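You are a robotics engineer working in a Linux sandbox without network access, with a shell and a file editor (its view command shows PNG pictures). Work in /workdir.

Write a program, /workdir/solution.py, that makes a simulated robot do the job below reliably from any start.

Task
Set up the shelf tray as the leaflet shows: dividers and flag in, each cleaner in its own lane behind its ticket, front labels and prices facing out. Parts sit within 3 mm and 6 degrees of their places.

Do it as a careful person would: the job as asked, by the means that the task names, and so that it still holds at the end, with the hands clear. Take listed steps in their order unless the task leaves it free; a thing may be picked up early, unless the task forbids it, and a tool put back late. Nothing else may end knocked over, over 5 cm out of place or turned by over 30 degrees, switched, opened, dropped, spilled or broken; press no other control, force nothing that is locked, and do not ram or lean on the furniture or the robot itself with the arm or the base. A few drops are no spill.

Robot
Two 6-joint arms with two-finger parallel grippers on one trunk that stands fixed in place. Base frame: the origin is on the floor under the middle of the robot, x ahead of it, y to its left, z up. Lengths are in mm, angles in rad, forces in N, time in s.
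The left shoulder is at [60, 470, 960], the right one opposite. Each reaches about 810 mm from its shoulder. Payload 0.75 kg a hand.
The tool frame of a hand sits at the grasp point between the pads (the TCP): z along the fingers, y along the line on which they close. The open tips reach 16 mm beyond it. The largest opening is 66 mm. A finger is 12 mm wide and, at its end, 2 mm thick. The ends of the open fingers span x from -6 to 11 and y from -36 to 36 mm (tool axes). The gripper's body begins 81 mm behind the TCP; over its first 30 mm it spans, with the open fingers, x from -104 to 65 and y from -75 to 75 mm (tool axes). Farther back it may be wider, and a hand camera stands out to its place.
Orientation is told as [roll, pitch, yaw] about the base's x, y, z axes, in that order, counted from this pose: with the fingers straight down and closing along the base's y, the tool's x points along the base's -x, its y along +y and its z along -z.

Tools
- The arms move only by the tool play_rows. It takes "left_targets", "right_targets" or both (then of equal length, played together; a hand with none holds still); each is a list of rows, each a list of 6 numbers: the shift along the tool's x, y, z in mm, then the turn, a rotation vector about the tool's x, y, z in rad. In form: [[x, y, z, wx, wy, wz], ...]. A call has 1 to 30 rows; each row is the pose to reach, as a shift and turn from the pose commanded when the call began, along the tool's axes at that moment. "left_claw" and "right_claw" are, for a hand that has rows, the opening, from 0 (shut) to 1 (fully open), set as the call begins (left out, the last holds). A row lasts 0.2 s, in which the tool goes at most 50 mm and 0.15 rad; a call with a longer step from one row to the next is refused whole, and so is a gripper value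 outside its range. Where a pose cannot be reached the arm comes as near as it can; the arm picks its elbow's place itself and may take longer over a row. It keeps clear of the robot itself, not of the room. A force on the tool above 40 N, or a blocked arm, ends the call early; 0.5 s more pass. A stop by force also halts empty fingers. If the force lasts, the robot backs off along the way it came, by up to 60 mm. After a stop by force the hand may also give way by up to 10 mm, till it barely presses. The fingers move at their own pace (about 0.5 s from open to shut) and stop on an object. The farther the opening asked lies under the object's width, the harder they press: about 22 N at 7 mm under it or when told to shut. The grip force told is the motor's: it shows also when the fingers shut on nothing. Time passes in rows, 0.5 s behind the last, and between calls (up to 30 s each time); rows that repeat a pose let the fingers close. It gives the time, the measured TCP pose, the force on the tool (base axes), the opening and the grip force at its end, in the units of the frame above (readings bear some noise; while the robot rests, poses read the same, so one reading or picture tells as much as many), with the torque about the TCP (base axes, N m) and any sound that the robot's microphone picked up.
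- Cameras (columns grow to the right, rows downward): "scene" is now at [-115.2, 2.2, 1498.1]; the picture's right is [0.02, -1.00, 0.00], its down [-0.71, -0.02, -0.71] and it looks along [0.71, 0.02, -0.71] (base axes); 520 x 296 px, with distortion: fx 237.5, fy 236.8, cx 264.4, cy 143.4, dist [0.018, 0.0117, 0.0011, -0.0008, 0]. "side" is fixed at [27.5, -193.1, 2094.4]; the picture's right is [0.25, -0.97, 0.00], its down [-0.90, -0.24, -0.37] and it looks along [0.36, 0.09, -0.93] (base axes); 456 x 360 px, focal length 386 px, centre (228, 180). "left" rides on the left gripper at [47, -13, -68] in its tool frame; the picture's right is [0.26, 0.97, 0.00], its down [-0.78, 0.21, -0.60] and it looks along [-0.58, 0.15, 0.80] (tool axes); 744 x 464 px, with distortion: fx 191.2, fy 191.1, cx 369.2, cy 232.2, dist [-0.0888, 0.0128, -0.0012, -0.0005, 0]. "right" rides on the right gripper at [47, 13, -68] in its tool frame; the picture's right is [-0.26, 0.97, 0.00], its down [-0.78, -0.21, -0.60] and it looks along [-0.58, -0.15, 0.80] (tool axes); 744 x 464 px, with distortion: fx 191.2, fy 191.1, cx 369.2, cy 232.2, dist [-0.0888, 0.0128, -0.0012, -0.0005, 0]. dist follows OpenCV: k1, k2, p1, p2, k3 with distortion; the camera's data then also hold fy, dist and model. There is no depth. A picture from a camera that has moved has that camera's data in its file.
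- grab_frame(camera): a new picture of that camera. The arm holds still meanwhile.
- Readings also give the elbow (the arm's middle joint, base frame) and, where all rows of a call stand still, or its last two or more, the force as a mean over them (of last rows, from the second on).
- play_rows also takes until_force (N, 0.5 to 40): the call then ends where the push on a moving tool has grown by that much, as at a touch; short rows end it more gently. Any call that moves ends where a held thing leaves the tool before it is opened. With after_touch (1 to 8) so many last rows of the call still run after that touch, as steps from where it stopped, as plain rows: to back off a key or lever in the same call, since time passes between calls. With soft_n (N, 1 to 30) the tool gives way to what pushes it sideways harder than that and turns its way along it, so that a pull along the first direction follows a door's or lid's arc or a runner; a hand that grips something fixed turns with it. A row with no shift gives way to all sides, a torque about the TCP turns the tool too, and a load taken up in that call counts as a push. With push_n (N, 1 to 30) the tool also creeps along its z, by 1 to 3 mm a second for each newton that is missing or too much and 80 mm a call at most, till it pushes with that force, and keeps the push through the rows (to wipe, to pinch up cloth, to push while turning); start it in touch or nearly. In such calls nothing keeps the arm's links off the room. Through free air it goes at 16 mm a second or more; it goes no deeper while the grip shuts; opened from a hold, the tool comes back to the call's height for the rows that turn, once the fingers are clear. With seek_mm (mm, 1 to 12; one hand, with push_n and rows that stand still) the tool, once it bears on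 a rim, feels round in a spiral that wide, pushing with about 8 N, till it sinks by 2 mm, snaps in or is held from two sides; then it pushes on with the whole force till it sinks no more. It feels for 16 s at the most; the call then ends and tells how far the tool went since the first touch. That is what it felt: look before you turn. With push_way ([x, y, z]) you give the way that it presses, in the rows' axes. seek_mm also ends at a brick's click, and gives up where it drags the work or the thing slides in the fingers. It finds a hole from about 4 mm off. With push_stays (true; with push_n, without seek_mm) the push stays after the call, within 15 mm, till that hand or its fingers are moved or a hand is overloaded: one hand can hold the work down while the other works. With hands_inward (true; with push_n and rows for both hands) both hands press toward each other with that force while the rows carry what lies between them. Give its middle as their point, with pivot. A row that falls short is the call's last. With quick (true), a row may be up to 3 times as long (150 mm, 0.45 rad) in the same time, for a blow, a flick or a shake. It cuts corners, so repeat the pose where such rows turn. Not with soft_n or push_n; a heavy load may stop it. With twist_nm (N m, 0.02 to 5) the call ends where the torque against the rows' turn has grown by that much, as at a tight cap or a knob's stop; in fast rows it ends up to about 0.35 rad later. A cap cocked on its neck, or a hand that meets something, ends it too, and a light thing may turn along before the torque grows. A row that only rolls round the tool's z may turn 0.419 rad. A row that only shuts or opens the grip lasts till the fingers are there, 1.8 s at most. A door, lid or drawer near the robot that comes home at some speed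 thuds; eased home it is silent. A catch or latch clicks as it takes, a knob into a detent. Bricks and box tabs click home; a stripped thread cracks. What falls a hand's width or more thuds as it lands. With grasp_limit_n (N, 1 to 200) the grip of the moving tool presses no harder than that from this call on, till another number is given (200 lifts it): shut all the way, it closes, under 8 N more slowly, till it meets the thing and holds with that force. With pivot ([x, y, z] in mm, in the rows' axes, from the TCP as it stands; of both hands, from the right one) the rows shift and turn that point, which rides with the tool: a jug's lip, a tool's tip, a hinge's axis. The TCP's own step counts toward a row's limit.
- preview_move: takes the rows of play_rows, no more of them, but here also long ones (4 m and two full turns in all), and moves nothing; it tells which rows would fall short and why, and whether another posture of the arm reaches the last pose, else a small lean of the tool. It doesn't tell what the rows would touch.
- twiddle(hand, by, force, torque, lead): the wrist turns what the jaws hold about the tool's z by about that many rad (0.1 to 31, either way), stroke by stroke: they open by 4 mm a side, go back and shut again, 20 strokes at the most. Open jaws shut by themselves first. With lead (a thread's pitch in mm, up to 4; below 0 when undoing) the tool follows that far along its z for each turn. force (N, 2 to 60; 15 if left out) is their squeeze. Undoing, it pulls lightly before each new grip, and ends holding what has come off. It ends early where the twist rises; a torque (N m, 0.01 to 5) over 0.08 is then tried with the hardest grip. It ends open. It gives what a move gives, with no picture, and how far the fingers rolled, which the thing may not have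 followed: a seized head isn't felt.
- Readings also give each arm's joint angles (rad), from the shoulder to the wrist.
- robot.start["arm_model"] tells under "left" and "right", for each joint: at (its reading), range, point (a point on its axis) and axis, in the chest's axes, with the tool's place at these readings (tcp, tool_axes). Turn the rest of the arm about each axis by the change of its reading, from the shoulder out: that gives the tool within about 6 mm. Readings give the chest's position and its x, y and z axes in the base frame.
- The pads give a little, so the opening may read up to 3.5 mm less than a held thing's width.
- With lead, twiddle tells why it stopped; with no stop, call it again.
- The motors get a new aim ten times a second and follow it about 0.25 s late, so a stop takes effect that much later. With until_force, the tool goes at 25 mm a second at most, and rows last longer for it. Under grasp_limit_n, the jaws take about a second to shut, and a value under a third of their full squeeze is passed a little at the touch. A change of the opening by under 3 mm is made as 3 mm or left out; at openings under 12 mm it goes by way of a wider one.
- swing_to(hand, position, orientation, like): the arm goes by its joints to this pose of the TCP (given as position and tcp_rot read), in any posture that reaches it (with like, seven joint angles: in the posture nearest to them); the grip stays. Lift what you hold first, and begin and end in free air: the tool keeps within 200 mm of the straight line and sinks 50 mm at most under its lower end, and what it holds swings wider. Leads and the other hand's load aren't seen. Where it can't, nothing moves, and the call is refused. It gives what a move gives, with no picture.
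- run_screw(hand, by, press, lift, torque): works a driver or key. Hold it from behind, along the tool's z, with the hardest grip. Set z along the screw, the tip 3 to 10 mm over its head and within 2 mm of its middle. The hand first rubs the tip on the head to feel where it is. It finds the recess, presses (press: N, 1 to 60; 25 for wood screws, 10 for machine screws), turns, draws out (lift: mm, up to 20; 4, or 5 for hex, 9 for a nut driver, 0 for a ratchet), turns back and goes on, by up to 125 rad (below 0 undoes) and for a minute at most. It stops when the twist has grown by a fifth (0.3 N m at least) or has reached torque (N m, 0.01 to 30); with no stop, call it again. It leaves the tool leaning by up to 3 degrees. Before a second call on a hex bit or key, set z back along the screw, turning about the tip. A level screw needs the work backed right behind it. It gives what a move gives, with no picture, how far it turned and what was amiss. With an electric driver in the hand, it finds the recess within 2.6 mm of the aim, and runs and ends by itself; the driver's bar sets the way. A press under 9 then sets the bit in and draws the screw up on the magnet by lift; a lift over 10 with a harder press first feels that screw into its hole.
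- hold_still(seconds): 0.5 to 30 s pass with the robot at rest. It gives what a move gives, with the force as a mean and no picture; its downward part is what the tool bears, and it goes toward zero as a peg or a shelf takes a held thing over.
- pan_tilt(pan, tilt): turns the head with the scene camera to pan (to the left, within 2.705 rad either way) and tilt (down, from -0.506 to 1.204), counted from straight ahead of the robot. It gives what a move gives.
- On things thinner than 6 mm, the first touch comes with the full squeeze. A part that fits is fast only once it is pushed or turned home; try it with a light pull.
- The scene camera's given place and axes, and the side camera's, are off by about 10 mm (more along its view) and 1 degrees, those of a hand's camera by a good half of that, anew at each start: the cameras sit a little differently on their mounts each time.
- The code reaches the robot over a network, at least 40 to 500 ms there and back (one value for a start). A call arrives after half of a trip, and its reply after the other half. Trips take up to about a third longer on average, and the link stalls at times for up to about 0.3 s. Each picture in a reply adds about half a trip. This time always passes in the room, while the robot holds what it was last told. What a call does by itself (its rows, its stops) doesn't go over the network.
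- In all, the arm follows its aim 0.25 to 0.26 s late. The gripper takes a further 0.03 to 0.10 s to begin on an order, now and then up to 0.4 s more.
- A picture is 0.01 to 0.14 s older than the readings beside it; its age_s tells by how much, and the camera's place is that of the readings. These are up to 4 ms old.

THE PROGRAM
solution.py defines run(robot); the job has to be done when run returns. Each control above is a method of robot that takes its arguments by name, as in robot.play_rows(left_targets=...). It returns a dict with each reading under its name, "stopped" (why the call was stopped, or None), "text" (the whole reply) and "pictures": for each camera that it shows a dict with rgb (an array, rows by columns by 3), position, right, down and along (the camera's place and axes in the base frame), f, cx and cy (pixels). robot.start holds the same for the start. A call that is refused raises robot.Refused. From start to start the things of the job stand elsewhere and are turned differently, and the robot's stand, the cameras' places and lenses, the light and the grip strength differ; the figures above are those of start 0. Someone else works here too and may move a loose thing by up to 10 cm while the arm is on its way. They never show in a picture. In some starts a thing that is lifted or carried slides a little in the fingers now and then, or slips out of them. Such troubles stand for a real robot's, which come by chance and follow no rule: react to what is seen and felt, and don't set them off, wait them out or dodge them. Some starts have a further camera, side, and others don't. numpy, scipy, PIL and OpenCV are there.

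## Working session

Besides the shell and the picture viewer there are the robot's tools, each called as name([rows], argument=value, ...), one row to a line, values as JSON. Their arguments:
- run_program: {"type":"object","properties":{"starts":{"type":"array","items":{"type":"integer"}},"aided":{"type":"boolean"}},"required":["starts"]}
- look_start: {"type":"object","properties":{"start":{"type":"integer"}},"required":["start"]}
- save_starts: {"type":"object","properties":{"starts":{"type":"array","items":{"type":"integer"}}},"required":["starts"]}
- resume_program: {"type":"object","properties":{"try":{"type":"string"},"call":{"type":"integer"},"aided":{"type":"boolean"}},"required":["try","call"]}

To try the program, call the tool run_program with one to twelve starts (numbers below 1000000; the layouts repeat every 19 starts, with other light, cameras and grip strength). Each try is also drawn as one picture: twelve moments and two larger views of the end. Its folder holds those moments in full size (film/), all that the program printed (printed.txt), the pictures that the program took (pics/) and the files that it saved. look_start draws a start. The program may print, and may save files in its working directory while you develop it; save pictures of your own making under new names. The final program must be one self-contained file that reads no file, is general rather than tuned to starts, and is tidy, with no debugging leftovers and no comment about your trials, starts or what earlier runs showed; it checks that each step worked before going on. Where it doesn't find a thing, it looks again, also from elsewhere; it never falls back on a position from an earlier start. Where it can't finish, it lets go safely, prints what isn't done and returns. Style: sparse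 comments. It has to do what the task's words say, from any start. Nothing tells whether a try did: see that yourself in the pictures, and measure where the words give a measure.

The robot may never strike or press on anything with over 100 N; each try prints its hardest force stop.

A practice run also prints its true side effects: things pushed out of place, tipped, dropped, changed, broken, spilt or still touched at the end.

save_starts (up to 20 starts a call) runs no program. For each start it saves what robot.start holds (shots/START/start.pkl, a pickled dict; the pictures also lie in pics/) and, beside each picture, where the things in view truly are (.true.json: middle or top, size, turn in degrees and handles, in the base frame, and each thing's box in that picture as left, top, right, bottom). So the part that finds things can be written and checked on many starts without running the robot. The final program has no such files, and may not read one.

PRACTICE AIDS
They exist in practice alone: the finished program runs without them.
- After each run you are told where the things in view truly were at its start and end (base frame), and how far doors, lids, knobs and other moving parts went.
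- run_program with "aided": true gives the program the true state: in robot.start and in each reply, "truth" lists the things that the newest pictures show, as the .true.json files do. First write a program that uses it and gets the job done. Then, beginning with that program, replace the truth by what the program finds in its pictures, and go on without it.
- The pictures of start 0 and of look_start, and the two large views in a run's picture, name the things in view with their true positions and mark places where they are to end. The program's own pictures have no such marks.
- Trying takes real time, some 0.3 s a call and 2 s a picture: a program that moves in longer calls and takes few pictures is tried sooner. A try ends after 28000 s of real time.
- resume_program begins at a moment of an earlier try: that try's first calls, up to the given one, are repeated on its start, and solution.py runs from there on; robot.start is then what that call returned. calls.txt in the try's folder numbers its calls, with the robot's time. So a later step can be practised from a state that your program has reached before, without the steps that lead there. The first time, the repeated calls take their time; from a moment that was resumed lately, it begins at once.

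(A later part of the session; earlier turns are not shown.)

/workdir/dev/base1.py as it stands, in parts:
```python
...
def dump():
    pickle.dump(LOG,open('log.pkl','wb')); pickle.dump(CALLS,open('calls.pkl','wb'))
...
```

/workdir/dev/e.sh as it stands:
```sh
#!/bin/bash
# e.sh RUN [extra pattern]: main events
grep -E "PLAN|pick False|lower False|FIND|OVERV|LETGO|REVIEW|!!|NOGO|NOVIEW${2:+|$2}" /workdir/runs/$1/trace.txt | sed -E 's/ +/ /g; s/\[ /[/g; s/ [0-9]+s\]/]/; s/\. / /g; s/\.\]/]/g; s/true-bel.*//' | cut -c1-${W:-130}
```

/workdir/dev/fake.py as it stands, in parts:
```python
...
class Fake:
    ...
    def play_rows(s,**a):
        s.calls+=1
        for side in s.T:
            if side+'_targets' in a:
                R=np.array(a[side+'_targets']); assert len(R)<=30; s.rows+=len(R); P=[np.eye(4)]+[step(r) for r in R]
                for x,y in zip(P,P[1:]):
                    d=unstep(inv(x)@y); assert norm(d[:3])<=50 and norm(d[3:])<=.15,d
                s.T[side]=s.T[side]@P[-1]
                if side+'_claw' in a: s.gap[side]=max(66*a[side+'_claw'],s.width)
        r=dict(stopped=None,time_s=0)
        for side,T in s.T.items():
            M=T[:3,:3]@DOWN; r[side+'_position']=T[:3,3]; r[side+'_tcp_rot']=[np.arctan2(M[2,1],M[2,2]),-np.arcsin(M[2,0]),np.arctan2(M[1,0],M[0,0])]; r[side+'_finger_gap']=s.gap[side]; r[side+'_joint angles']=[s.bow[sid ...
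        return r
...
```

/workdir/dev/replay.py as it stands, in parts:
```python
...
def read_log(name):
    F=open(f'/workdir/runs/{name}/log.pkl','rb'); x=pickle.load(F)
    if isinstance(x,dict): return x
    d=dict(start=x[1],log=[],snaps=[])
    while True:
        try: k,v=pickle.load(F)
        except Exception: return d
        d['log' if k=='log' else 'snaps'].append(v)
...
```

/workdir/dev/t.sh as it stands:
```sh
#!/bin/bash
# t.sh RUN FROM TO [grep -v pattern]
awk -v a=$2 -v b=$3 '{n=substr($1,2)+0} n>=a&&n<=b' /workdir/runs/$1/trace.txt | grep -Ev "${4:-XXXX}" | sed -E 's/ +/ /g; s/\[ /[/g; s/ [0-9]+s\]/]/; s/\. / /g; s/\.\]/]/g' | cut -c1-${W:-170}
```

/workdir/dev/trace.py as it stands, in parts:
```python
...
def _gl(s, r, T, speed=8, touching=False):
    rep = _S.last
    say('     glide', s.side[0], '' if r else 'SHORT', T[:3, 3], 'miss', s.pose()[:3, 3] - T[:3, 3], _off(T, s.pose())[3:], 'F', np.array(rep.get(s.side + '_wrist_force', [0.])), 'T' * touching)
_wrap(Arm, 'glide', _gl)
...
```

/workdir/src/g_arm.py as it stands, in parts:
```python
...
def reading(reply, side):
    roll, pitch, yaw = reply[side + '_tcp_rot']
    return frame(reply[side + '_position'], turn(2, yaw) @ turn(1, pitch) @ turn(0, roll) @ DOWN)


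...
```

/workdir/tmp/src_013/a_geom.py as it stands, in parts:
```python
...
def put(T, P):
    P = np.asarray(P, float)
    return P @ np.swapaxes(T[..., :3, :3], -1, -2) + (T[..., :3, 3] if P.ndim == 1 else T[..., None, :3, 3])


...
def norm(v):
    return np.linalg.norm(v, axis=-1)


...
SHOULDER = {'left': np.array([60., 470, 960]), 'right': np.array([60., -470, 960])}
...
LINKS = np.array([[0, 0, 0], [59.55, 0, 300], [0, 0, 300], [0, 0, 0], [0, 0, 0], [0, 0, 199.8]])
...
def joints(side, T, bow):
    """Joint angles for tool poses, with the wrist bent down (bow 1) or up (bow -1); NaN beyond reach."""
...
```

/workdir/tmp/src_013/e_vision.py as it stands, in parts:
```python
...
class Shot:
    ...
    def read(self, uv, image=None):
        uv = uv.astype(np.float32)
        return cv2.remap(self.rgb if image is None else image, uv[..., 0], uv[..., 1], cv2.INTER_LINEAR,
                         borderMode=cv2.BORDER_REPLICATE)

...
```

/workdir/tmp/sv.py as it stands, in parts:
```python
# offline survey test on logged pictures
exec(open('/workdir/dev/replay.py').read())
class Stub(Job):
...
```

```bash
cd /workdir && W=150 dev/e.sh 014_start37 | tail -60
```

```text
[4 p0] OVERVIEW ['tray', 'holder', 'carton']
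[23 p9] PLAN divider left [459 317 941] az-1 t35u > [480 -1 945] az-2 t35u goal 
[59 p23] PLAN divider left [487 357 941] az-0 t15u > [510 101 945] az-2 t15u goal 
[93 p35] PLAN divider left [461 397 941] az-0 t25u > [485 174 945] az-1 t25u goal 
[127 p47] PLAN green ticket left [477 536 928] az-90 t42u > [431 228 933] az-91 t42u stand tray [-80.6 121.3] 
[143 p49] FIND green ticket
[150 p52] PLAN green ticket left [475 528 927] az-89 t46u > [430 222 932] az-91 t48u stand tray [-80.6 121.3] 
[183 p64] PLAN green ticket left [431 204 933] az-92 t30u > [424 -47 933] az-92 t30u goal 
[213 p76] PLAN purple ticket left [430 454 929] az-91 t12u > [426 52 933] az-92 t12u goal 
[232 p78] FIND purple ticket
[238 p81] PLAN purple ticket left [429 453 929] az-97 t13u > [426 52 933] az-92 t12u goal 
[269 p93] PLAN yellow ticket left [429 528 929] az90 t12u > [428 142 933] az89 t12u goal 
[285 p95] FIND yellow ticket
[291 p98] PLAN yellow ticket left [428 528 930] az93 t13u > [428 142 933] az89 t12u goal 
[322 p110] PLAN teal ticket left [473 463 929] az90 t24u > [431 226 933] az89 t24u goal 
[339 p112] FIND teal ticket
[345 p115] PLAN teal ticket left [472 463 929] az91 t23u > [431 226 933] az89 t24u goal 
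[376 p127] PLAN teal ticket left [433 221 933] az96 t12u > [431 221 933] az89 t12u goal 
[406 p139] PLAN flag left [528 516 1017] az0 t50u > [586 94 1021] az-2 t50u goal 
[437 p151] PLAN toilet cleaner right [479 -462 1024] az56 t60u > [475 64 1033] az74 t60u stand tray [-31 -43.7] 
[467 p161] PLAN toilet cleaner left [468 69 1030] az-1 t35T > [525 233 1030] az-1 t35T goal 
[498 p171] PLAN bathroom cleaner right [448 -215 1051] az58 t35u > [473 -33 1060] az44 t35u stand tray [-31 -129] 
[534 p181] PLAN bathroom cleaner left [471 -31 1059] az-46 t48u > [528 142 1059] az-46 t48u goal 
[567 p191] PLAN floor cleaner right [454 -310 1055] az62 t60T > [526 48 1064] az59 t60T goal 
[588 p197] !! {'stopped': 'stopped in row 4 (right hand): the force on the tool passed its limit at 40 N (the readings are from after the stop); the c
[603 p201] PLAN bleach right [468 -401 1033] az90 t48u > [532 -35 1042] az14 t48u goal 
[635 p211] FIND toilet cleaner
[637 p212] PLAN toilet cleaner right [536 -224 1025] az59 t20u > [444 -226 1025] az-54 t20u stand carton [-35 110] 
[665 p222] PLAN toilet cleaner right [442 -229 1024] az67 t60u > [463 64 1032] az29 t60u stand tray [-31 -43.7] 
[697 p232] PLAN toilet cleaner left [467 67 1034] az-17 t35u > [476 235 1034] az-46 t35u goal 
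[734 p242] PLAN bathroom cleaner right [550 -361 1050] az-65 t35u > [457 -234 1051] az67 t35u stand carton [-35 110] 
[768 p252] PLAN bathroom cleaner right [456 -231 1050] az-39 t35u > [473 -34 1059] az44 t35u stand tray [-31 -129] 
[797 p262] PLAN bathroom cleaner left [472 -31 1058] az-46 t48u > [472 139 1059] az14 t48u goal 
[826 p272] PLAN floor cleaner right [557 -450 1060] az44 t60u > [470 54 1070] az29 t60u goal 
[845 p276] !! {'stopped': 'stopped in row 21 (right hand): the force on the tool passed its limit at 40 N (the readings are from after the stop); the 
[847 p276] !! {'stopped': 'stopped in row 8 (right hand): the force on the tool passed its limit at 40 N (the readings are from after the stop); the c
[849 p276] !! {'stopped': 'stopped in row 11 (right hand): the force on the tool passed its limit at 40 N (the readings are from after the stop); the 
[850 p276] go right [470 54 1148] az28 t60u NOGO [51.7 10.3 48 3.5 8.5 -2.9] bow 1
[851 p276] go right [470 54 1148] az28 t60u NOGO [51.6 10.2 48.1 3.6 8.4 -2.9] bow 1
[853 p276] !! {'stopped': 'stopped in row 12 (right hand): the force on the tool passed its limit at 40 N (the readings are from after the stop); the 
[855 p276] !! {'stopped': 'stopped in row 8 (right hand): the force on the tool passed its limit at 40 N (the readings are from after the stop); the c
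[857 p276] !! {'stopped': 'stopped in row 10 (right hand): the force on the tool passed its limit at 40 N (the readings are from after the stop); the 
[858 p276] go right [470 54 1148] az28 t60u NOGO [57.1 11.7 40.3 2.1 8.5 -2.2] bow 1
[859 p276] go right [507 -391 1109] az36 t60u NOGO [-92.7 394.2 222.1 8.5 8.7 2 ] bow 1
[860 p276] go right [507 -394 1109] az66 t60u NOGO [-175.1 223.1 367.8 33.4 9.3 18.9] bow 1
[861 p276] go right [512 -388 1109] az-54 t60u NOGO [222.1 232.9 -327.6 -66.5 4.4 -47.8] bow 1
[883 p284] PLAN floor cleaner right [506 -387 1055] az-25 t60T > [467 53 1064] az29 t60T goal 
[912 p294] FIND bleach
[915 p295] PLAN bleach right [542 -292 1034] az8 t35u > [474 -34 1043] az44 t35u goal 
[943 p305] REVIEWING
[955 p309] REVIEW [] 
```

```bash
cd /workdir && W=330 dev/t.sh 014_start37 565 603 'fit' | cut -c1-420; W=420 dev/t.sh 014_start37 826 883 'fit '
```

```text
[565 p189] glide l [528 141.1 1106.6] miss [0.9 0.2 -1.5] [-0 -0.1 0 ] F [0.1 -0.4 -3.8] T
[567 p191] RELEASED bathroom cleaner [0.4 -0 -0.1 -0 -0.1 0.2] true-bel [0.7 1 0.1 -1 ] | tray true-bel [2.6 0.7 -0.1 0.2]
[567 p191] PLAN floor cleaner right [454 -310 1055] az62 t60T > [526 48 1064] az59 t60T goal true-bel [0.7 1.9 0.4 -0.5] | tray true-bel [2.6 0.7 -0.1 0.2]
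[568 p191] go left [309 125 1243] az-15 t35u ok [-0.4 -0.3 -0.1 0.1 -0.3 0.1] bow 1
[570 p191] go right [454 -310 1103] az62 t60T ok [1.4 0.8 -0.8 -0.1 0.1 0 ] bow 1
[572 p192] glide r [454.9 -311 1091.3] miss [0.6 0.9 0.9] [-0.1 -0.1 -0.2] F [0.5 0.3 3.3] 
[573 p192] glide r [454.8 -310.9 1069.7] miss [1.5 -0 1.5] [0.2 0.1 -0.3] F [1.3 -0.5 3 ] 
[574 p192] glide r [454.8 -310.9 1059.1] miss [0.6 0.2 0 ] [0.3 0.1 -0.2] F [0.4 -0.3 2.8] 
[576 p193] glide r [454.8 -310.9 1055.3] miss [0.4 1.2 -0.1] [0.1 0 0 ] F [2.6 -0.1 3.1] 
[577 p193] grip right 0 -> 22.4
[578 p193] glide r [455.7 -310.3 1062.9] miss [-0.7 -0.2 -4.2] [0.4 -0.5 0.2] F [0.7 0.1 -9.6] T
[579 p193] glide r [455.7 -310.3 1102.9] miss [1 0.2 -4.9] [0.1 -0.8 0 ] F [3.3 0.4 -8.1] T
[581 p195] inspect True vs place [-60 -447.8 33.8 -0.2 0.2 2.3] sd [0.6 0.7 0.6 0.3 0.2 0.4] gap 22.4 true-bel [-0.1 2.1 1.2 -0.1] | tray true-bel [2.5 0.8 -0.1 0.2]
[581 p195] pick True gap 22.4
[583 p195] go right [527 49 1142] az59 t60T ok [-5.2 1.3 3.9 0.3 -0.6 0.2] bow 1
[584 p195] go left [356 65 1038] az0 t65u ok [-0 -1.9 0.2 0.4 -0.3 -0.2] bow 1
[586 p197] inspect True vs place [-0.2 -0.2 72.1 -0.4 0.4 -0.1] sd [0.7 0.4 0.4 0.2 0.3 0.3] gap 22.4 true-bel [1.5 1.8 -1.1 0.2] | tray true-bel [2.3 0.9 -0 0.1]
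[586 p197] VARIANT A
[587 p197] glide r [527.3 49.2 1138.9] miss [2.2 3 -20.5] [0.4 -1.9 0.1] F [16.9 15.2 -3 ] 
[588 p197] !! {'stopped': 'stopped in row 4 (right hand): the force on the tool passed its limit at 40 N (the readings are from after the stop); the commanded pose is now the measured one'}
[589 p197] glide r SHORT [527.3 49.2 1102.9] miss [2.9 5.5 -20.9] [1 -5.6 0.7] F [1.1 1.3 -1.2] 
[590 p197] glide r [527.3 49.2 1070.9] miss [1.2 -1.2 -6.3] [0.2 -0.7 0.2] F [17.2 14 -2 ] 
[591 p197] glide r [527.3 49.2 1070.5] miss [1.5 0.4 1.8] [-0 0.4 -0.2] F [10.3 9.3 -3.8] 
[592 p197] glide r [527.3 49.2 1070.1] miss [-0.9 -0.2 -4.7] [-0.2 -0.2 0.3] F [10.5 9.2 -5.5] 
[594 p199] inspect True vs place [-2.2 -2.3 1.7 -0.9 0.5 -0.2] sd [0.7 0.4 0.4 0.2 0.2 0.3] gap 22.4 true-bel [1.5 1.2 -0.7 0.3] | tray true-bel [2.4 1.2 -0 0.2]
[595 p199] glide r [527.2 49 1065.6] miss [-0.8 -1.2 -1.4] [0 -0.5 0.2] F [15.2 13.1 -2 ] 
[595 p199] foot [-1.9 -2.3 0.1]
[596 p199] glide r [527.2 49 1065.6] miss [-0.1 1.1 -1.7] [0.2 -0.1 0.1] F [-11.8 -9.7 -6.8] 
[596 p199] foot [-0.8 1.3 -0.1]
[597 p199] glide r [527.2 49 1065.6] miss [0.8 -1.4 -1.6] [-0.1 0 -0.1] F [12.6 11.6 -4.5] 
[597 p199] foot [1.1 -1.6 0 ]
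[598 p199] glide r [527.2 49 1065.6] miss [-0.1 -0.2 -1.5] [0.1 -0.2 -0.1] F [-6.9 -6.1 -5 ] 
[598 p199] foot [-0.3 -0.8 0.1]
[598 p199] lower True
[599 p199] grip right 52 -> 52.4
[600 p199] glide r [527.2 48.2 1079.1] miss [0.2 0.3 1.3] [0 0.2 -0 ] F [-9.7 -8.2 -3.4] T
[601 p199] glide r [527.3 48.2 1112.7] miss [-0.1 0.8 0 ] [-0 0.2 0.1] F [-11 -10.1 -5.2] T
[603 p201] RELEASED floor cleaner [-0.2 -1.2 -0.1 0 0 0.4] true-bel [1.2 1.9 0.1 -0.3] | tray true-bel [2.3 1.4 0 0.1]
[603 p201] PLAN bleach right [468 -401 1033] az90 t48u > [532 -35 1042] az14 t48u goal true-bel [0.7 3.4 1 0.7] | tray true-bel [2.3 1.4 0 0.1]
[826 p272] RELEASED bathroom cleaner [-0.1 -1.3 0 0 -0 0.6] true-bel [1.3 1.3 0 -0.3] | tray true-bel [1.9 0.9 0.2 0.3]
[826 p272] PLAN floor cleaner right [557 -450 1060] az44 t60u > [470 54 1070] az29 t60u goal true-bel [-29.6 501.8 9.6 -14.7] | tray true-bel [1.9 0.9 0.2 0.3]
[827 p272] go left [253 127 1243] az-15 t35u ok [-2 0 0.5 -0.1 -0.1 -0.2] bow 1
[829 p272] go right [557 -450 1108] az44 t60u ok [1.4 0.4 -1 0.1 0.4 0.2] bow 1
[831 p273] glide r [557.6 -449.9 1096.3] miss [-0.4 -1 0.4] [0.3 0.2 0.3] F [1 -0.2 3.7] 
[832 p273] glide r [557.5 -449.9 1074.7] miss [-1.1 0.1 0.3] [0 0.1 0 ] F [0.8 -0.7 3.1] 
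[833 p273] glide r [557.5 -449.9 1064.2] miss [0.4 0.8 -0.4] [-0.2 0 0 ] F [0.9 -0.6 2.6] 
[835 p274] glide r [557.5 -450 1060.3] miss [0.8 -0.5 0.7] [0 0.3 0 ] F [0.1 0.2 2.3] 
[836 p274] glide r [557.5 -450 1060.3] miss [0.5 -1 -0.5] [0.4 -0.1 0.1] F [8.3 -3 0.4] 
[837 p274] glide r [557.5 -450 1060.3] miss [-0.6 0.4 -0.9] [0.1 0 -0.1] F [-5.7 2 -0.9] 
[838 p274] grip right 0 -> 22.4
[839 p274] glide r [558.5 -450 1068.4] miss [-0.9 -1.7 -2.9] [0.1 0.5 0.1] F [0.5 0 -8.7] T
[840 p274] glide r [558.5 -450 1108.4] miss [-0.1 -0.3 -4.6] [0.3 0.8 0.1] F [2.2 -1.2 -9.2] T
[842 p276] inspect True vs place [98.6 -589.7 34.9 -0.3 0.9 14.9] sd [0.9 1 0.6 0.4 0.4 0.6] gap 22.4 true-bel [-29.1 503.1 -34.1 -14.6] | tray true-bel [1.9 0.9 0.2 0.3]
[842 p276] pick True gap 22.4
[845 p276] !! {'stopped': 'stopped in row 21 (right hand): the force on the tool passed its limit at 40 N (the readings are from after the stop); the commanded pose is now the measured one'}
[847 p276] !! {'stopped': 'stopped in row 8 (right hand): the force on the tool passed its limit at 40 N (the readings are from after the stop); the commanded pose is now the measured one'}
[849 p276] !! {'stopped': 'stopped in row 11 (right hand): the force on the tool passed its limit at 40 N (the readings are from after the stop); the commanded pose is now the measured one'}
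[850 p276] go right [470 54 1148] az28 t60u NOGO [51.7 10.3 48 3.5 8.5 -2.9] bow 1
[850 p276] CHOOSE tray [-33 -43.7] True
[851 p276] go left [225 520 1210] az10 t25u ok [1.3 0.1 5.3 0.5 0.6 -0.2] bow 1
[851 p276] go right [470 54 1148] az28 t60u NOGO [51.6 10.2 48.1 3.6 8.4 -2.9] bow 1
[851 p276] CHOOSE tray [-33 -43.7] True
[853 p276] !! {'stopped': 'stopped in row 12 (right hand): the force on the tool passed its limit at 40 N (the readings are from after the stop); the commanded pose is now the measured one'}
[855 p276] !! {'stopped': 'stopped in row 8 (right hand): the force on the tool passed its limit at 40 N (the readings are from after the stop); the commanded pose is now the measured one'}
[857 p276] !! {'stopped': 'stopped in row 10 (right hand): the force on the tool passed its limit at 40 N (the readings are from after the stop); the commanded pose is now the measured one'}
[858 p276] go right [470 54 1148] az28 t60u NOGO [57.1 11.7 40.3 2.1 8.5 -2.2] bow 1
[858 p276] CHOOSE carton [0 -55] False
[859 p276] go left [225 520 1210] az10 t25u ok [1.3 0.5 4.3 0.4 0.5 -0.2] bow 1
[859 p276] go right [507 -391 1109] az36 t60u NOGO [-92.7 394.2 222.1 8.5 8.7 2 ] bow 1
[859 p276] CHOOSE carton [0 -55] False
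[860 p276] go left [225 520 1210] az10 t25u ok [1.7 1 3.4 0.3 0.5 -0.2] bow 1
[860 p276] go right [507 -394 1109] az66 t60u NOGO [-175.1 223.1 367.8 33.4 9.3 18.9] bow 1
[860 p276] CHOOSE carton [0 -55] False
[861 p276] go left [225 520 1210] az10 t25u ok [0.2 1.3 3.6 0.1 0.6 -0.1] bow 1
[861 p276] go right [512 -388 1109] az-54 t60u NOGO [222.1 232.9 -327.6 -66.5 4.4 -47.8] bow 1
[861 p276] CHOOSE carton [0 -55] False
[862 p276] go left [225 520 1210] az10 t25u ok [0.2 0.4 2.4 0 0.4 -0.1] bow 1
[864 p276] go right [510 -388 1109] az-24 t60u ok [2.3 -1 2.9 0.1 0.3 -0.1] bow 1
[866 p276] go left [399 -172 1049] az-60 t65u ok [-1.7 -5.3 1.9 0.4 -0.1 0.2] bow 1
[868 p278] inspect True vs place [36.8 19.5 41.6 6.6 -11.2 -0.9] sd [1.1 0.6 0.6 0.3 0.4 0.6] gap 22.4 true-bel [3.6 453.5 -32.1 52.6] | tray true-bel [1.9 0.8 0.2 0.3]
[868 p278] CHOOSE carton [0 -55] False
[869 p278] go right [512 -389 1115] az-24 t47u ok [1.5 1 1.4 0.1 0.4 0 ] bow 1
[870 p278] go left [272 -134 1077] az-45 t65u ok [-5.6 -4.2 -2.2 0.6 -1.1 0.1] bow 1
[872 p280] inspect True vs place [-1.9 0.6 46.3 -0.1 0.3 0.2] sd [0.9 0.6 0.4 0.2 0.3 0.5] gap 22.4 true-bel [22.1 442.3 -37.1 51.6] | tray true-bel [1.9 0.8 0.2 0.3]
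[872 p280] VARIANT A
[873 p280] glide r [512.1 -388.7 1112.2] miss [0.2 0.4 -0.1] [0.1 0.3 -0.2] F [8.6 3.3 -1.1] 
[874 p280] glide r [512.1 -388.7 1091.2] miss [0 0.1 -2.5] [0.2 0.3 -0.2] F [0.7 0.7 -0.3] 
[875 p280] glide r [512.1 -388.7 1074.2] miss [-0.1 0.6 -2.3] [-0.1 0.4 -0.3] F [0.7 0.1 -0.3] 
[877 p282] inspect True vs place [-0.6 -1.1 4.4 -0.3 -0 0.1] sd [0.7 0.5 0.3 0.2 0.3 0.4] gap 22.4 true-bel [22.9 443.5 4.8 51.6] | tray true-bel [1.9 0.8 0.2 0.3]
[878 p282] glide r [512.4 -388.7 1068.7] miss [-0.3 0.2 -1.4] [0.1 0.1 -0.1] F [-1 -0.5 -0.7] 
[878 p282] foot [-0.5 -0.5 0.2]
[878 p282] lower True
[879 p282] grip right 52 -> 52.4
[880 p282] glide r [512.8 -389.1 1082.5] miss [0.4 -1 1.1] [-0 -0.4 0.1] F [-0.3 0.4 -4.6] T
[881 p282] glide r [512.9 -389.2 1116.1] miss [-0.3 -1.2 1.9] [-0.2 -0.6 0.3] F [0.8 0.3 -4.4] T
[883 p284] RELEASED floor cleaner [0.8 -0.7 -0.1 0 -0 -0.9] true-bel [22.2 444.2 9.3 52.7] | tray true-bel [1.9 0.8 0.2 0.3]
[883 p284] PLAN floor cleaner right [506 -387 1055] az-25 t60T > [467 53 1064] az29 t60T goal true-bel [22.2 444.2 9.3 52.7] | tray true-bel [1.9 0.8 0.2 0.3]
```

```bash
cd /workdir && cat > tmp/calls.py <<'EOF'
exec(open('/workdir/dev/replay.py').read())
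name,a,b,side=sys.argv[1],int(sys.argv[2]),int(sys.argv[3]),sys.argv[4]
log=read_log(name)['log']
np.set_printoptions(precision=2,suppress=True,linewidth=200)
for n in range(a,b+1):
    c,args,rep=log[n-1]
    if side+'_position' not in rep: continue
    q=joints(side,reading(rep,side),1)
    W=put(reading(rep,side),-LINKS[5]); 
    print(n,c,[k[:-8]+str(len(v)) for k,v in args.items() if 'targets' in k],'pos',rep[side+'_position'],'F',rep[side+'_wrist_force'],'q',np.array(rep[side+'_joint angles']),'reach',round(norm(W-SHOULDER[side])),'STOP' if rep['stopped'] else '', rep.get('heard',''))
EOF
OMP_NUM_THREADS=1 python3 tmp/calls.py 014_start37 842 864 right;  OMP_NUM_THREADS=1 python3 tmp/calls.py 014_start37 582 592 right; sed -n 60,142p src/a_geom.py; grep -c . runs/014_start37/printed.txt; tail -30 runs/014_start37/printed.txt | cut -c1-300
```

```text
843 play_rows ['right20'] pos [510.0, -353.5, 1254.8] F [-6.3, -1.8, -10.4] q [-0.   -0.09  0.    1.37  0.74  1.06 -0.76] reach 504  
844 play_rows ['right20'] pos [382.6, -32.2, 1235.4] F [-4.0, -8.7, -10.6] q [ 1.11  0.18  0.    1.05 -0.56  1.07  0.73] reach 551  
845 play_rows ['right24'] pos [479.4, 56.7, 1107.5] F [-7.1, -13.2, -9.3] q [ 1.02  0.68  0.    0.67 -0.5   0.97  0.68] reach 589 STOP 
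846 swing_to [] pos [479.4, 58.4, 1094.2] F [0.3, 0.1, -1.3] q [ 1.02  0.69  0.    0.67 -0.5   0.98  0.68] reach 589  
847 play_rows ['right13'] pos [480.0, 60.4, 1087.7] F [2.0, 1.7, -1.1] q [ 1.02  0.69  0.    0.69 -0.5   0.96  0.69] reach 587 STOP 
848 swing_to [] pos [479.6, 60.6, 1076.4] F [-0.1, -1.5, 2.2] q [ 1.02  0.7   0.    0.71 -0.5   0.95  0.7 ] reach 586  
849 play_rows ['right23'] pos [482.8, 65.9, 1075.7] F [-6.2, -12.0, -3.8] q [ 1.02  0.85  0.    0.41 -0.46  1.15  0.59] reach 602 STOP 
850 swing_to [] pos [484.0, 66.7, 1075.7] F [2.2, 5.2, 11.4] q [ 1.02  0.85  0.    0.4  -0.46  1.15  0.59] reach 603  
851 play_rows ['left21'] pos [484.2, 66.7, 1075.7] F [3.7, 5.1, 9.4] q [ 1.02  0.85  0.    0.41 -0.47  1.15  0.59] reach 602  
852 play_rows ['right14'] pos [466.7, 56.5, 1113.4] F [0.6, 1.5, -8.0] q [ 1.04  0.72  0.    0.54 -0.47  1.12  0.62] reach 597  
853 play_rows ['right18'] pos [481.1, 50.7, 1117.6] F [-8.9, -15.4, -10.8] q [ 1.    0.65  0.    0.68 -0.48  0.97  0.66] reach 588 STOP 
854 swing_to [] pos [481.2, 52.3, 1102.7] F [0.7, 1.2, -1.0] q [ 1.    0.67  0.    0.68 -0.47  0.98  0.66] reach 588  
855 play_rows ['right9'] pos [477.9, 56.8, 1100.4] F [0.7, 1.8, -1.8] q [ 1.02  0.66  0.    0.71 -0.51  0.95  0.7 ] reach 585 STOP 
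856 swing_to [] pos [477.4, 57.7, 1083.2] F [-4.1, -7.9, -4.6] q [ 1.02  0.68  0.    0.73 -0.5   0.95  0.7 ] reach 585  
857 play_rows ['right17'] pos [475.7, 62.5, 1093.5] F [-4.4, -7.0, -7.3] q [ 1.02  0.74  0.    0.58 -0.47  1.05  0.64] reach 595 STOP 
858 swing_to [] pos [475.1, 62.9, 1074.9] F [-9.5, -14.7, -9.1] q [ 1.02  0.75  0.    0.6  -0.47  1.05  0.65] reach 593  
859 play_rows ['left7'] pos [475.2, 63.1, 1075.0] F [-6.5, -12.6, -7.5] q [ 1.02  0.75  0.    0.6  -0.47  1.05  0.65] reach 594  
860 play_rows ['left7'] pos [475.3, 63.4, 1075.0] F [-6.2, -9.5, -4.8] q [ 1.02  0.75  0.    0.6  -0.47  1.05  0.65] reach 594  
861 play_rows ['left7'] pos [475.3, 63.6, 1074.9] F [-4.0, -6.5, -3.8] q [ 1.02  0.75  0.    0.59 -0.47  1.06  0.64] reach 594  
862 play_rows ['left7'] pos [475.4, 63.7, 1074.9] F [-2.5, -5.2, -2.8] q [ 1.02  0.75  0.    0.59 -0.47  1.06  0.64] reach 594  
863 play_rows ['right25'] pos [433.9, -150.3, 1225.9] F [7.2, 11.2, 2.5] q [ 0.99  0.16  0.    1.07 -0.77  1.38  0.97] reach 549  
864 play_rows ['right29'] pos [507.8, -397.5, 1097.3] F [0.1, -0.3, -1.4] q [ 0.45 -0.08  0.    1.84 -0.97  0.9   1.4 ] reach 412  
582 play_rows ['right17'] pos [528.5, -221.9, 1259.3] F [-10.2, -1.9, -10.1] q [0.24 0.19 0.   1.   0.78 1.18 2.38] reach 557  
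583 play_rows ['right21'] pos [532.0, 44.7, 1143.3] F [-11.3, -10.2, -9.5] q [0.75 0.76 0.   0.45 0.35 0.93 2.86] reach 601  
584 play_rows ['left14'] pos [532.1, 44.9, 1143.4] F [-8.5, -8.2, -8.8] q [0.75 0.77 0.   0.44 0.35 0.93 2.86] reach 601  
587 play_rows ['right6'] pos [533.5, 47.1, 1125.8] F [16.9, 15.2, -3.0] q [0.75 0.77 0.   0.48 0.36 0.92 2.85] reach 600  
588 play_rows ['right7'] pos [533.6, 48.9, 1104.9] F [-12.9, -10.9, -8.8] q [0.75 0.78 0.   0.52 0.37 0.91 2.84] reach 598 STOP 
589 swing_to [] pos [534.5, 49.9, 1089.5] F [1.1, 1.3, -1.2] q [0.75 0.79 0.   0.53 0.36 0.91 2.84] reach 598  
590 play_rows ['right10'] pos [535.6, 41.6, 1072.2] F [17.2, 14.0, -2.0] q [0.74 0.66 0.   0.88 0.47 0.62 2.7 ] reach 571  
591 play_rows ['right5'] pos [535.9, 43.1, 1079.9] F [10.3, 9.3, -3.8] q [0.75 0.66 0.   0.87 0.47 0.62 2.7 ] reach 572  
592 play_rows ['right5'] pos [533.7, 42.6, 1072.8] F [10.5, 9.2, -5.5] q [0.75 0.65 0.   0.89 0.47 0.6  2.71] reach 569  
    return frame(T[..., :3, 3] + d, T[..., :3, :3])


def step(x):
    return frame(x[:3], rot(x[3:]))


def unstep(T):
    return np.r_[T[:3, 3], rotvec(T[:3, :3])]


def adjoint(T):
    R = T[:3, :3]
    return np.block([[R, np.cross(T[:3, 3], R.T).T], [np.zeros((3, 3)), R]])


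def norm(v):
    return np.linalg.norm(v, axis=-1)


def unit(v):
    return v / np.maximum(norm(v), 1e-12)[..., None]


def wrap(a):
    return (a + np.pi) % (2 * np.pi) - np.pi


def heading(T):
    return np.arctan2(T[1, 0] - T[0, 1], T[0, 0] + T[1, 1])


def lean(T):
    return np.arccos(np.clip(T[2, 2], -1, 1))


def upright(x, y, z, yaw=0.):
    return frame((x, y, z), turn(2, yaw))


def spread(mm, deg):
    return np.r_[np.broadcast_to(mm, 3), rad(np.broadcast_to(deg, 3))]


# ---------------------------------------------------------------- arm kinematics

SHOULDER = {'left': np.array([60., 470, 960]), 'right': np.array([60., -470, 960])}
AXES = (2, 1, 1, 2, 1, 2)
LINKS = np.array([[0, 0, 0], [59.55, 0, 300], [0, 0, 300], [0, 0, 0], [0, 0, 0], [0, 0, 199.8]])
Q_LOW, Q_HIGH = np.array([-2.6, -1.5, .40, -2.7, -1.75, -2.95]), np.array([2.6, 1.15, 2.8, 2.7, 2.12, 2.95])
DOWN = np.diag([-1., 1, -1])


def chain(side, q):
    """Frames at the six joints, then the tool."""
    T, out = frame(SHOULDER[side]), []
    for k, (axis, link) in enumerate(zip(AXES, LINKS)):
        T = T @ frame(R=turn(axis, q[..., k]))
        out.append(T)
        T = T @ frame(link)
    return out + [T]


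def joints(side, T, bow):
    """Joint angles for tool poses, with the wrist bent down (bow 1) or up (bow -1); NaN beyond reach."""
    w = T[..., :3, 3] - T[..., :3, 2] * LINKS[5, 2] - SHOULDER[side]
    upper, fore, crank = norm(LINKS[1]), LINKS[2, 2], np.arctan2(LINKS[1, 0], LINKS[1, 2])
    c = (norm(w) ** 2 - upper ** 2 - fore ** 2) / (2 * upper * fore)
    bend = np.arccos(np.where(np.abs(c) <= 1, c, np.nan))
    yaw = np.arctan2(w[..., 1], w[..., 0])
    rise = np.arctan2(norm(w[..., :2]), w[..., 2]) - np.arctan2(fore * np.sin(bend), upper + fore * np.cos(bend))
    M = turn(1, -rise - bend) @ turn(2, -yaw) @ T[..., :3, :3]
    return np.stack([yaw, rise - crank, bend + crank, np.arctan2(bow * M[..., 1, 2], bow * M[..., 0, 2]),
                     bow * np.arccos(np.clip(M[..., 2, 2], -1, 1)), np.arctan2(bow * M[..., 2, 1], -bow * M[..., 2, 0])], -1)


def slack(q, straight=.2):
    """Distance to the nearest joint limit or to a nearly straight wrist; negative beyond."""
    return np.nan_to_num(np.minimum(np.minimum(q - Q_LOW, Q_HIGH - q).min(-1), np.abs(q[..., 4]) - straight), nan=-1)


def attitude(azimuth, tilt, roll=0.):
    return turn(2, azimuth) @ turn(1, -tilt) @ DOWN @ turn(2, roll)
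1
The tray is set up.
```

```bash
cd /workdir && ls runs; grep -c "stopped in" runs/01[1-4]*/trace.txt | grep -v ":0"; cat > tmp/frc.py <<'EOF'
exec(open('/workdir/dev/replay.py').read())
import re,pickle
rows=[]
for d in sorted(glob.glob('/workdir/runs/01[34]*')):
    name=os.path.basename(d)
    try: log=read_log(name)['log']
    except Exception as e: print(name,e); continue
    L=open(d+'/trace.txt').read().split('\n')
    ev=[(int(l[1:].split()[0]),l.split('PLAN ')[1].split()[0]) for l in L if 'PLAN ' in l]
    for n,(c,args,rep) in enumerate(log):
        for side in ('left','right'):
            if side+'_targets' not in args: continue
            part=([e[1] for e in ev if e[0]<=n] or ['-'])[-1]; g=rep[side+'_finger_gap']
            held=part if 15<g<27 and part in('toilet','bathroom','floor','bleach') and rep[side+'_gripper_force']>5 else '-'
            q=rep[side+'_joint angles']
            rows.append((name,n,held,q[3],norm(np.array(rep[side+'_wrist_force'])),bool(rep['stopped']),q[5]))
pickle.dump(rows,open('/workdir/tmp/frc.pkl','wb'))
for h in ('-','toilet','bathroom','floor','bleach'):
    R=np.array([r[3:6] for r in rows if r[2]==h],float); print(h)
    for a,b in zip((0,.5,.6,.7,.8,.9,1,1.2,1.5),(.5,.6,.7,.8,.9,1,1.2,1.5,3)):
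        X=R[(R[:,0]>=a)&(R[:,0]<b)]
        if len(X): print('   ',a,b,len(X),np.percentile(X[:,1],(50,90,100)).round(),int(X[:,2].sum()))
EOF
OMP_NUM_THREADS=1 python3 tmp/frc.py; sed -n 1,58p src/a_geom.py
```

```text
002_start1
003_start0
004_start0
005_start5
006_start15
006_start17
007_start12
007_start5
007_start7
008_start5
008_start7
009_start0
009_start5
009_start7
010_start5
011_start0
011_start12
011_start5
011_start7
012_start20
012_start21
012_start22
012_start23
012_start25
012_start26
012_start27
012_start28
013_start29
013_start30
013_start32
013_start33
013_start34
013_start35
013_start36
013_start37
013_start42
013_start44
013_start46
013_start47
014_start29
014_start30
014_start35
014_start37
014_start42
014_start44
014_start47
014_start48
014_start50
014_start52
014_start55
014_start58
runs/012_start21/trace.txt:3
runs/012_start23/trace.txt:4
runs/012_start28/trace.txt:2
runs/013_start29/trace.txt:1
runs/013_start30/trace.txt:10
runs/013_start32/trace.txt:1
runs/013_start35/trace.txt:1
runs/013_start36/trace.txt:1
runs/013_start37/trace.txt:1
runs/013_start44/trace.txt:1
runs/013_start46/trace.txt:1
runs/014_start29/trace.txt:1
runs/014_start35/trace.txt:1
runs/014_start37/trace.txt:7
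-
    0 0.5 10 [11. 15. 16.] 0
    0.5 0.6 34 [16. 18. 20.] 0
    0.6 0.7 107 [15. 19. 22.] 0
    0.7 0.8 256 [14. 18. 20.] 0
    0.8 0.9 412 [12. 16. 18.] 1
    0.9 1 471 [11. 15. 17.] 1
    1 1.2 1166 [ 8. 13. 31.] 0
    1.2 1.5 1357 [ 5. 11. 25.] 0
    1.5 3 4894 [ 4.  7. 33.] 17
toilet
    0 0.5 4 [15. 18. 18.] 0
    0.5 0.6 9 [14. 18. 20.] 0
    0.6 0.7 25 [17. 21. 23.] 0
    0.7 0.8 39 [16. 19. 21.] 0
    0.8 0.9 58 [16. 19. 20.] 0
    0.9 1 89 [12. 16. 18.] 0
    1 1.2 217 [ 9. 14. 17.] 0
    1.2 1.5 323 [ 8. 11. 14.] 0
    1.5 3 625 [ 7.  9. 15.] 0
bathroom
    0 0.5 4 [12. 19. 20.] 0
    0.5 0.6 2 [19. 21. 22.] 0
    0.6 0.7 24 [18. 20. 21.] 0
    0.7 0.8 45 [16. 20. 21.] 0
    0.8 0.9 47 [15. 18. 19.] 0
    0.9 1 76 [14. 16. 18.] 0
    1 1.2 327 [11. 15. 17.] 0
    1.2 1.5 760 [ 7. 12. 14.] 0
    1.5 3 333 [ 6.  9. 12.] 0
floor
    0 0.5 5 [16. 21. 23.] 1
    0.5 0.6 5 [15. 20. 20.] 2
    0.6 0.7 17 [16. 22. 27.] 3
    0.7 0.8 23 [17. 19. 20.] 1
    0.8 0.9 39 [16. 19. 22.] 0
    0.9 1 35 [16. 18. 20.] 0
    1 1.2 200 [14. 16. 18.] 0
    1.2 1.5 202 [10. 14. 16.] 0
    1.5 3 131 [ 8. 10. 13.] 0
bleach
    0 0.5 1 [15. 15. 15.] 0
    0.5 0.6 3 [ 7. 14. 16.] 0
    0.6 0.7 7 [15. 19. 21.] 0
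    0.7 0.8 10 [16. 17. 18.] 0
    0.8 0.9 15 [16. 18. 20.] 0
    0.9 1 24 [14. 17. 18.] 0
    1 1.2 170 [11. 15. 16.] 0
    1.2 1.5 273 [ 7. 11. 14.] 0
    1.5 3 107 [6. 8. 9.] 0
"""Sets up the shelf tray: dividers, tickets, flag, then the back and the front row of cleaners.

All poses live in one Kalman filter, together with the errors of the arms and camera mounts. Pictures feed it
through edge fits of solid models; the free hand watches while the other one sets a thing down.
"""
import collections
import contextlib
import itertools

import cv2
import numpy as np
from scipy.ndimage import gaussian_filter, gaussian_filter1d, maximum_filter1d, minimum_filter1d
from scipy.spatial import ConvexHull

rad = np.radians
UP = np.array([0., 0., 1.])
RNG = np.random.default_rng(1)


# ---------------------------------------------------------------- geometry

def rot(v):
    return cv2.Rodrigues(np.asarray(v, float))[0]


def rotvec(R):
    w = np.array([R[2, 1] - R[1, 2], R[0, 2] - R[2, 0], R[1, 0] - R[0, 1]]) / 2
    s, c = np.linalg.norm(w), (np.trace(R) - 1) / 2
    if s < 1e-6:
        return w if c > 0 else cv2.Rodrigues(np.ascontiguousarray(R))[0].ravel()
    return w * np.arctan2(s, c) / s


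def turn(axis, angle):
    i, j = (axis + 1) % 3, (axis + 2) % 3
    R = np.zeros(np.shape(angle) + (3, 3))
    R[..., axis, axis] = 1
    R[..., i, i] = R[..., j, j] = np.cos(angle)
    R[..., j, i] = np.sin(angle)
    R[..., i, j] = -np.sin(angle)
    return R


def frame(p=(0, 0, 0), R=np.eye(3)):
    T = np.zeros(np.broadcast_shapes(np.shape(p)[:-1], R.shape[:-2]) + (4, 4))
    T[..., :3, :3], T[..., :3, 3], T[..., 3, 3] = R, p, 1
    return T


def inv(T):
    return np.linalg.inv(T)


def put(T, P):
    P = np.asarray(P, float)
    return P @ np.swapaxes(T[..., :3, :3], -1, -2) + (T[..., :3, 3] if P.ndim == 1 else T[..., None, :3, 3])
```

```bash
cd /workdir && grep -h "stopped in" runs/01[2-4]*/trace.txt | sed -E 's/^\[[0-9 ps]+\] +//' | sed -E 's/row [0-9]+/row N/' | cut -c1-200 | sort | uniq -c; for r in 012_start21 012_start23 012_start28 013_start30; do echo $r; grep -E "PLAN|stopped in" runs/$r/trace.txt | grep -B1 "stopped in" | grep -v '^--' | cut -c1-140; done
```

```text
      9 !! {'stopped': 'stopped in row N (left hand): the arm was blocked; the commanded pose is now the measured one'}
      1 !! {'stopped': 'stopped in row N (left hand): the force on the tool passed its limit at 41 N (the readings are from after the stop); the commanded pose is now the measured one'}
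      1 !! {'stopped': 'stopped in row N (left hand): the force on the tool passed its limit at 48 N (the readings are from after the stop); the commanded pose is now the measured one'}
      1 !! {'stopped': 'stopped in row N (left hand): the force on the tool passed its limit at 60 N (the readings are from after the stop); the commanded pose is now the measured one'}
      3 !! {'stopped': 'stopped in row N (left hand): the held thing left the tool; the commanded pose is now the measured one'}
     14 !! {'stopped': 'stopped in row N (right hand): the force on the tool passed its limit at 40 N (the readings are from after the stop); the commanded pose is now the measured one'}
      6 !! {'stopped': 'stopped in row N (right hand): the held thing left the tool; the commanded pose is now the measured one'}
012_start21
[411 p151 680s] PLAN floor cleaner right [ 419. -212. 1062.] az55 t60u > [ 468.   95. 1070.] az60 t60u goal true-bel [2.7 2.5 0.3 0.2] | tra
[430 p157 721s]    !! {'stopped': 'stopped in row 6 (right hand): the force on the tool passed its limit at 40 N (the readings are from afte
[432 p157 724s]    !! {'stopped': 'stopped in row 7 (right hand): the force on the tool passed its limit at 40 N (the readings are from afte
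[464 p173 765s] PLAN floor cleaner right [ 428. -139. 1062.] az90 t60u > [ 468.   96. 1070.] az60 t60u goal true-bel [4.  2.  0.2 0.1] | tra
[483 p179 799s]    !! {'stopped': 'stopped in row 5 (right hand): the force on the tool passed its limit at 40 N (the readings are from afte
012_start23
[3098 p894 6101s] PLAN floor cleaner right [ 483. -298. 1061.] az3 t60u > [ 541.    1. 1070.] az22 t60u goal true-bel [-4.1 -1.   0.9  0.9] 
[3133 p908 6178s]    !! {'stopped': 'stopped in row 6 (right hand): the force on the tool passed its limit at 40 N (the readings are from af
[3395 p1020 6699s] PLAN floor cleaner right [ 488. -294. 1061.] az4 t60u > [ 540.    2. 1070.] az22 t60u goal true-bel [-4.3 -1.   1.   0.5]
[3431 p1034 6780s]    !! {'stopped': 'stopped in row 5 (right hand): the force on the tool passed its limit at 40 N (the readings are from a
[3433 p1034 6783s]    !! {'stopped': 'stopped in row 6 (right hand): the force on the tool passed its limit at 40 N (the readings are from a
[3435 p1034 6786s]    !! {'stopped': 'stopped in row 6 (right hand): the force on the tool passed its limit at 40 N (the readings are from a
012_start28
[117 p39 219s] PLAN green ticket left [356. 519. 929.] az-89 t36u > [314. -81. 932.] az-97 t36u goal true-bel [ 5.  -1.4  0.  -0. ] | tray t
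[120 p39 233s]    !! {'stopped': 'stopped in row 18 (left hand): the force on the tool passed its limit at 60 N (the readings are from after
[122 p39 236s]    !! {'stopped': 'stopped in row 6 (left hand): the force on the tool passed its limit at 41 N (the readings are from after 
013_start30
[23 p9 61s] PLAN divider left [394. 228. 941.] az3 t15u > [398.  19. 945.] az-2 t15u stand tray [0.  7.2] true-bel [-7.8 -7.9  0.  -2.9] | t
[91 p31 238s]    !! {'stopped': 'stopped in row 26 (left hand): the arm was blocked; the commanded pose is now the measured one'}
[93 p31 244s]    !! {'stopped': 'stopped in row 21 (left hand): the arm was blocked; the commanded pose is now the measured one'}
[107 p35 282s]    !! {'stopped': 'stopped in row 14 (left hand): the arm was blocked; the commanded pose is now the measured one'}
[109 p35 287s]    !! {'stopped': 'stopped in row 13 (left hand): the arm was blocked; the commanded pose is now the measured one'}
[111 p35 292s]    !! {'stopped': 'stopped in row 20 (left hand): the arm was blocked; the commanded pose is now the measured one'}
[113 p35 298s]    !! {'stopped': 'stopped in row 20 (left hand): the arm was blocked; the commanded pose is now the measured one'}
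[115 p35 304s]    !! {'stopped': 'stopped in row 21 (left hand): the arm was blocked; the commanded pose is now the measured one'}
[117 p35 310s]    !! {'stopped': 'stopped in row 22 (left hand): the arm was blocked; the commanded pose is now the measured one'}
[119 p35 316s]    !! {'stopped': 'stopped in row 18 (left hand): the arm was blocked; the commanded pose is now the measured one'}
[144 p43 384s]    !! {'stopped': 'stopped in row 16 (left hand): the force on the tool passed its limit at 48 N (the readings are from after
```

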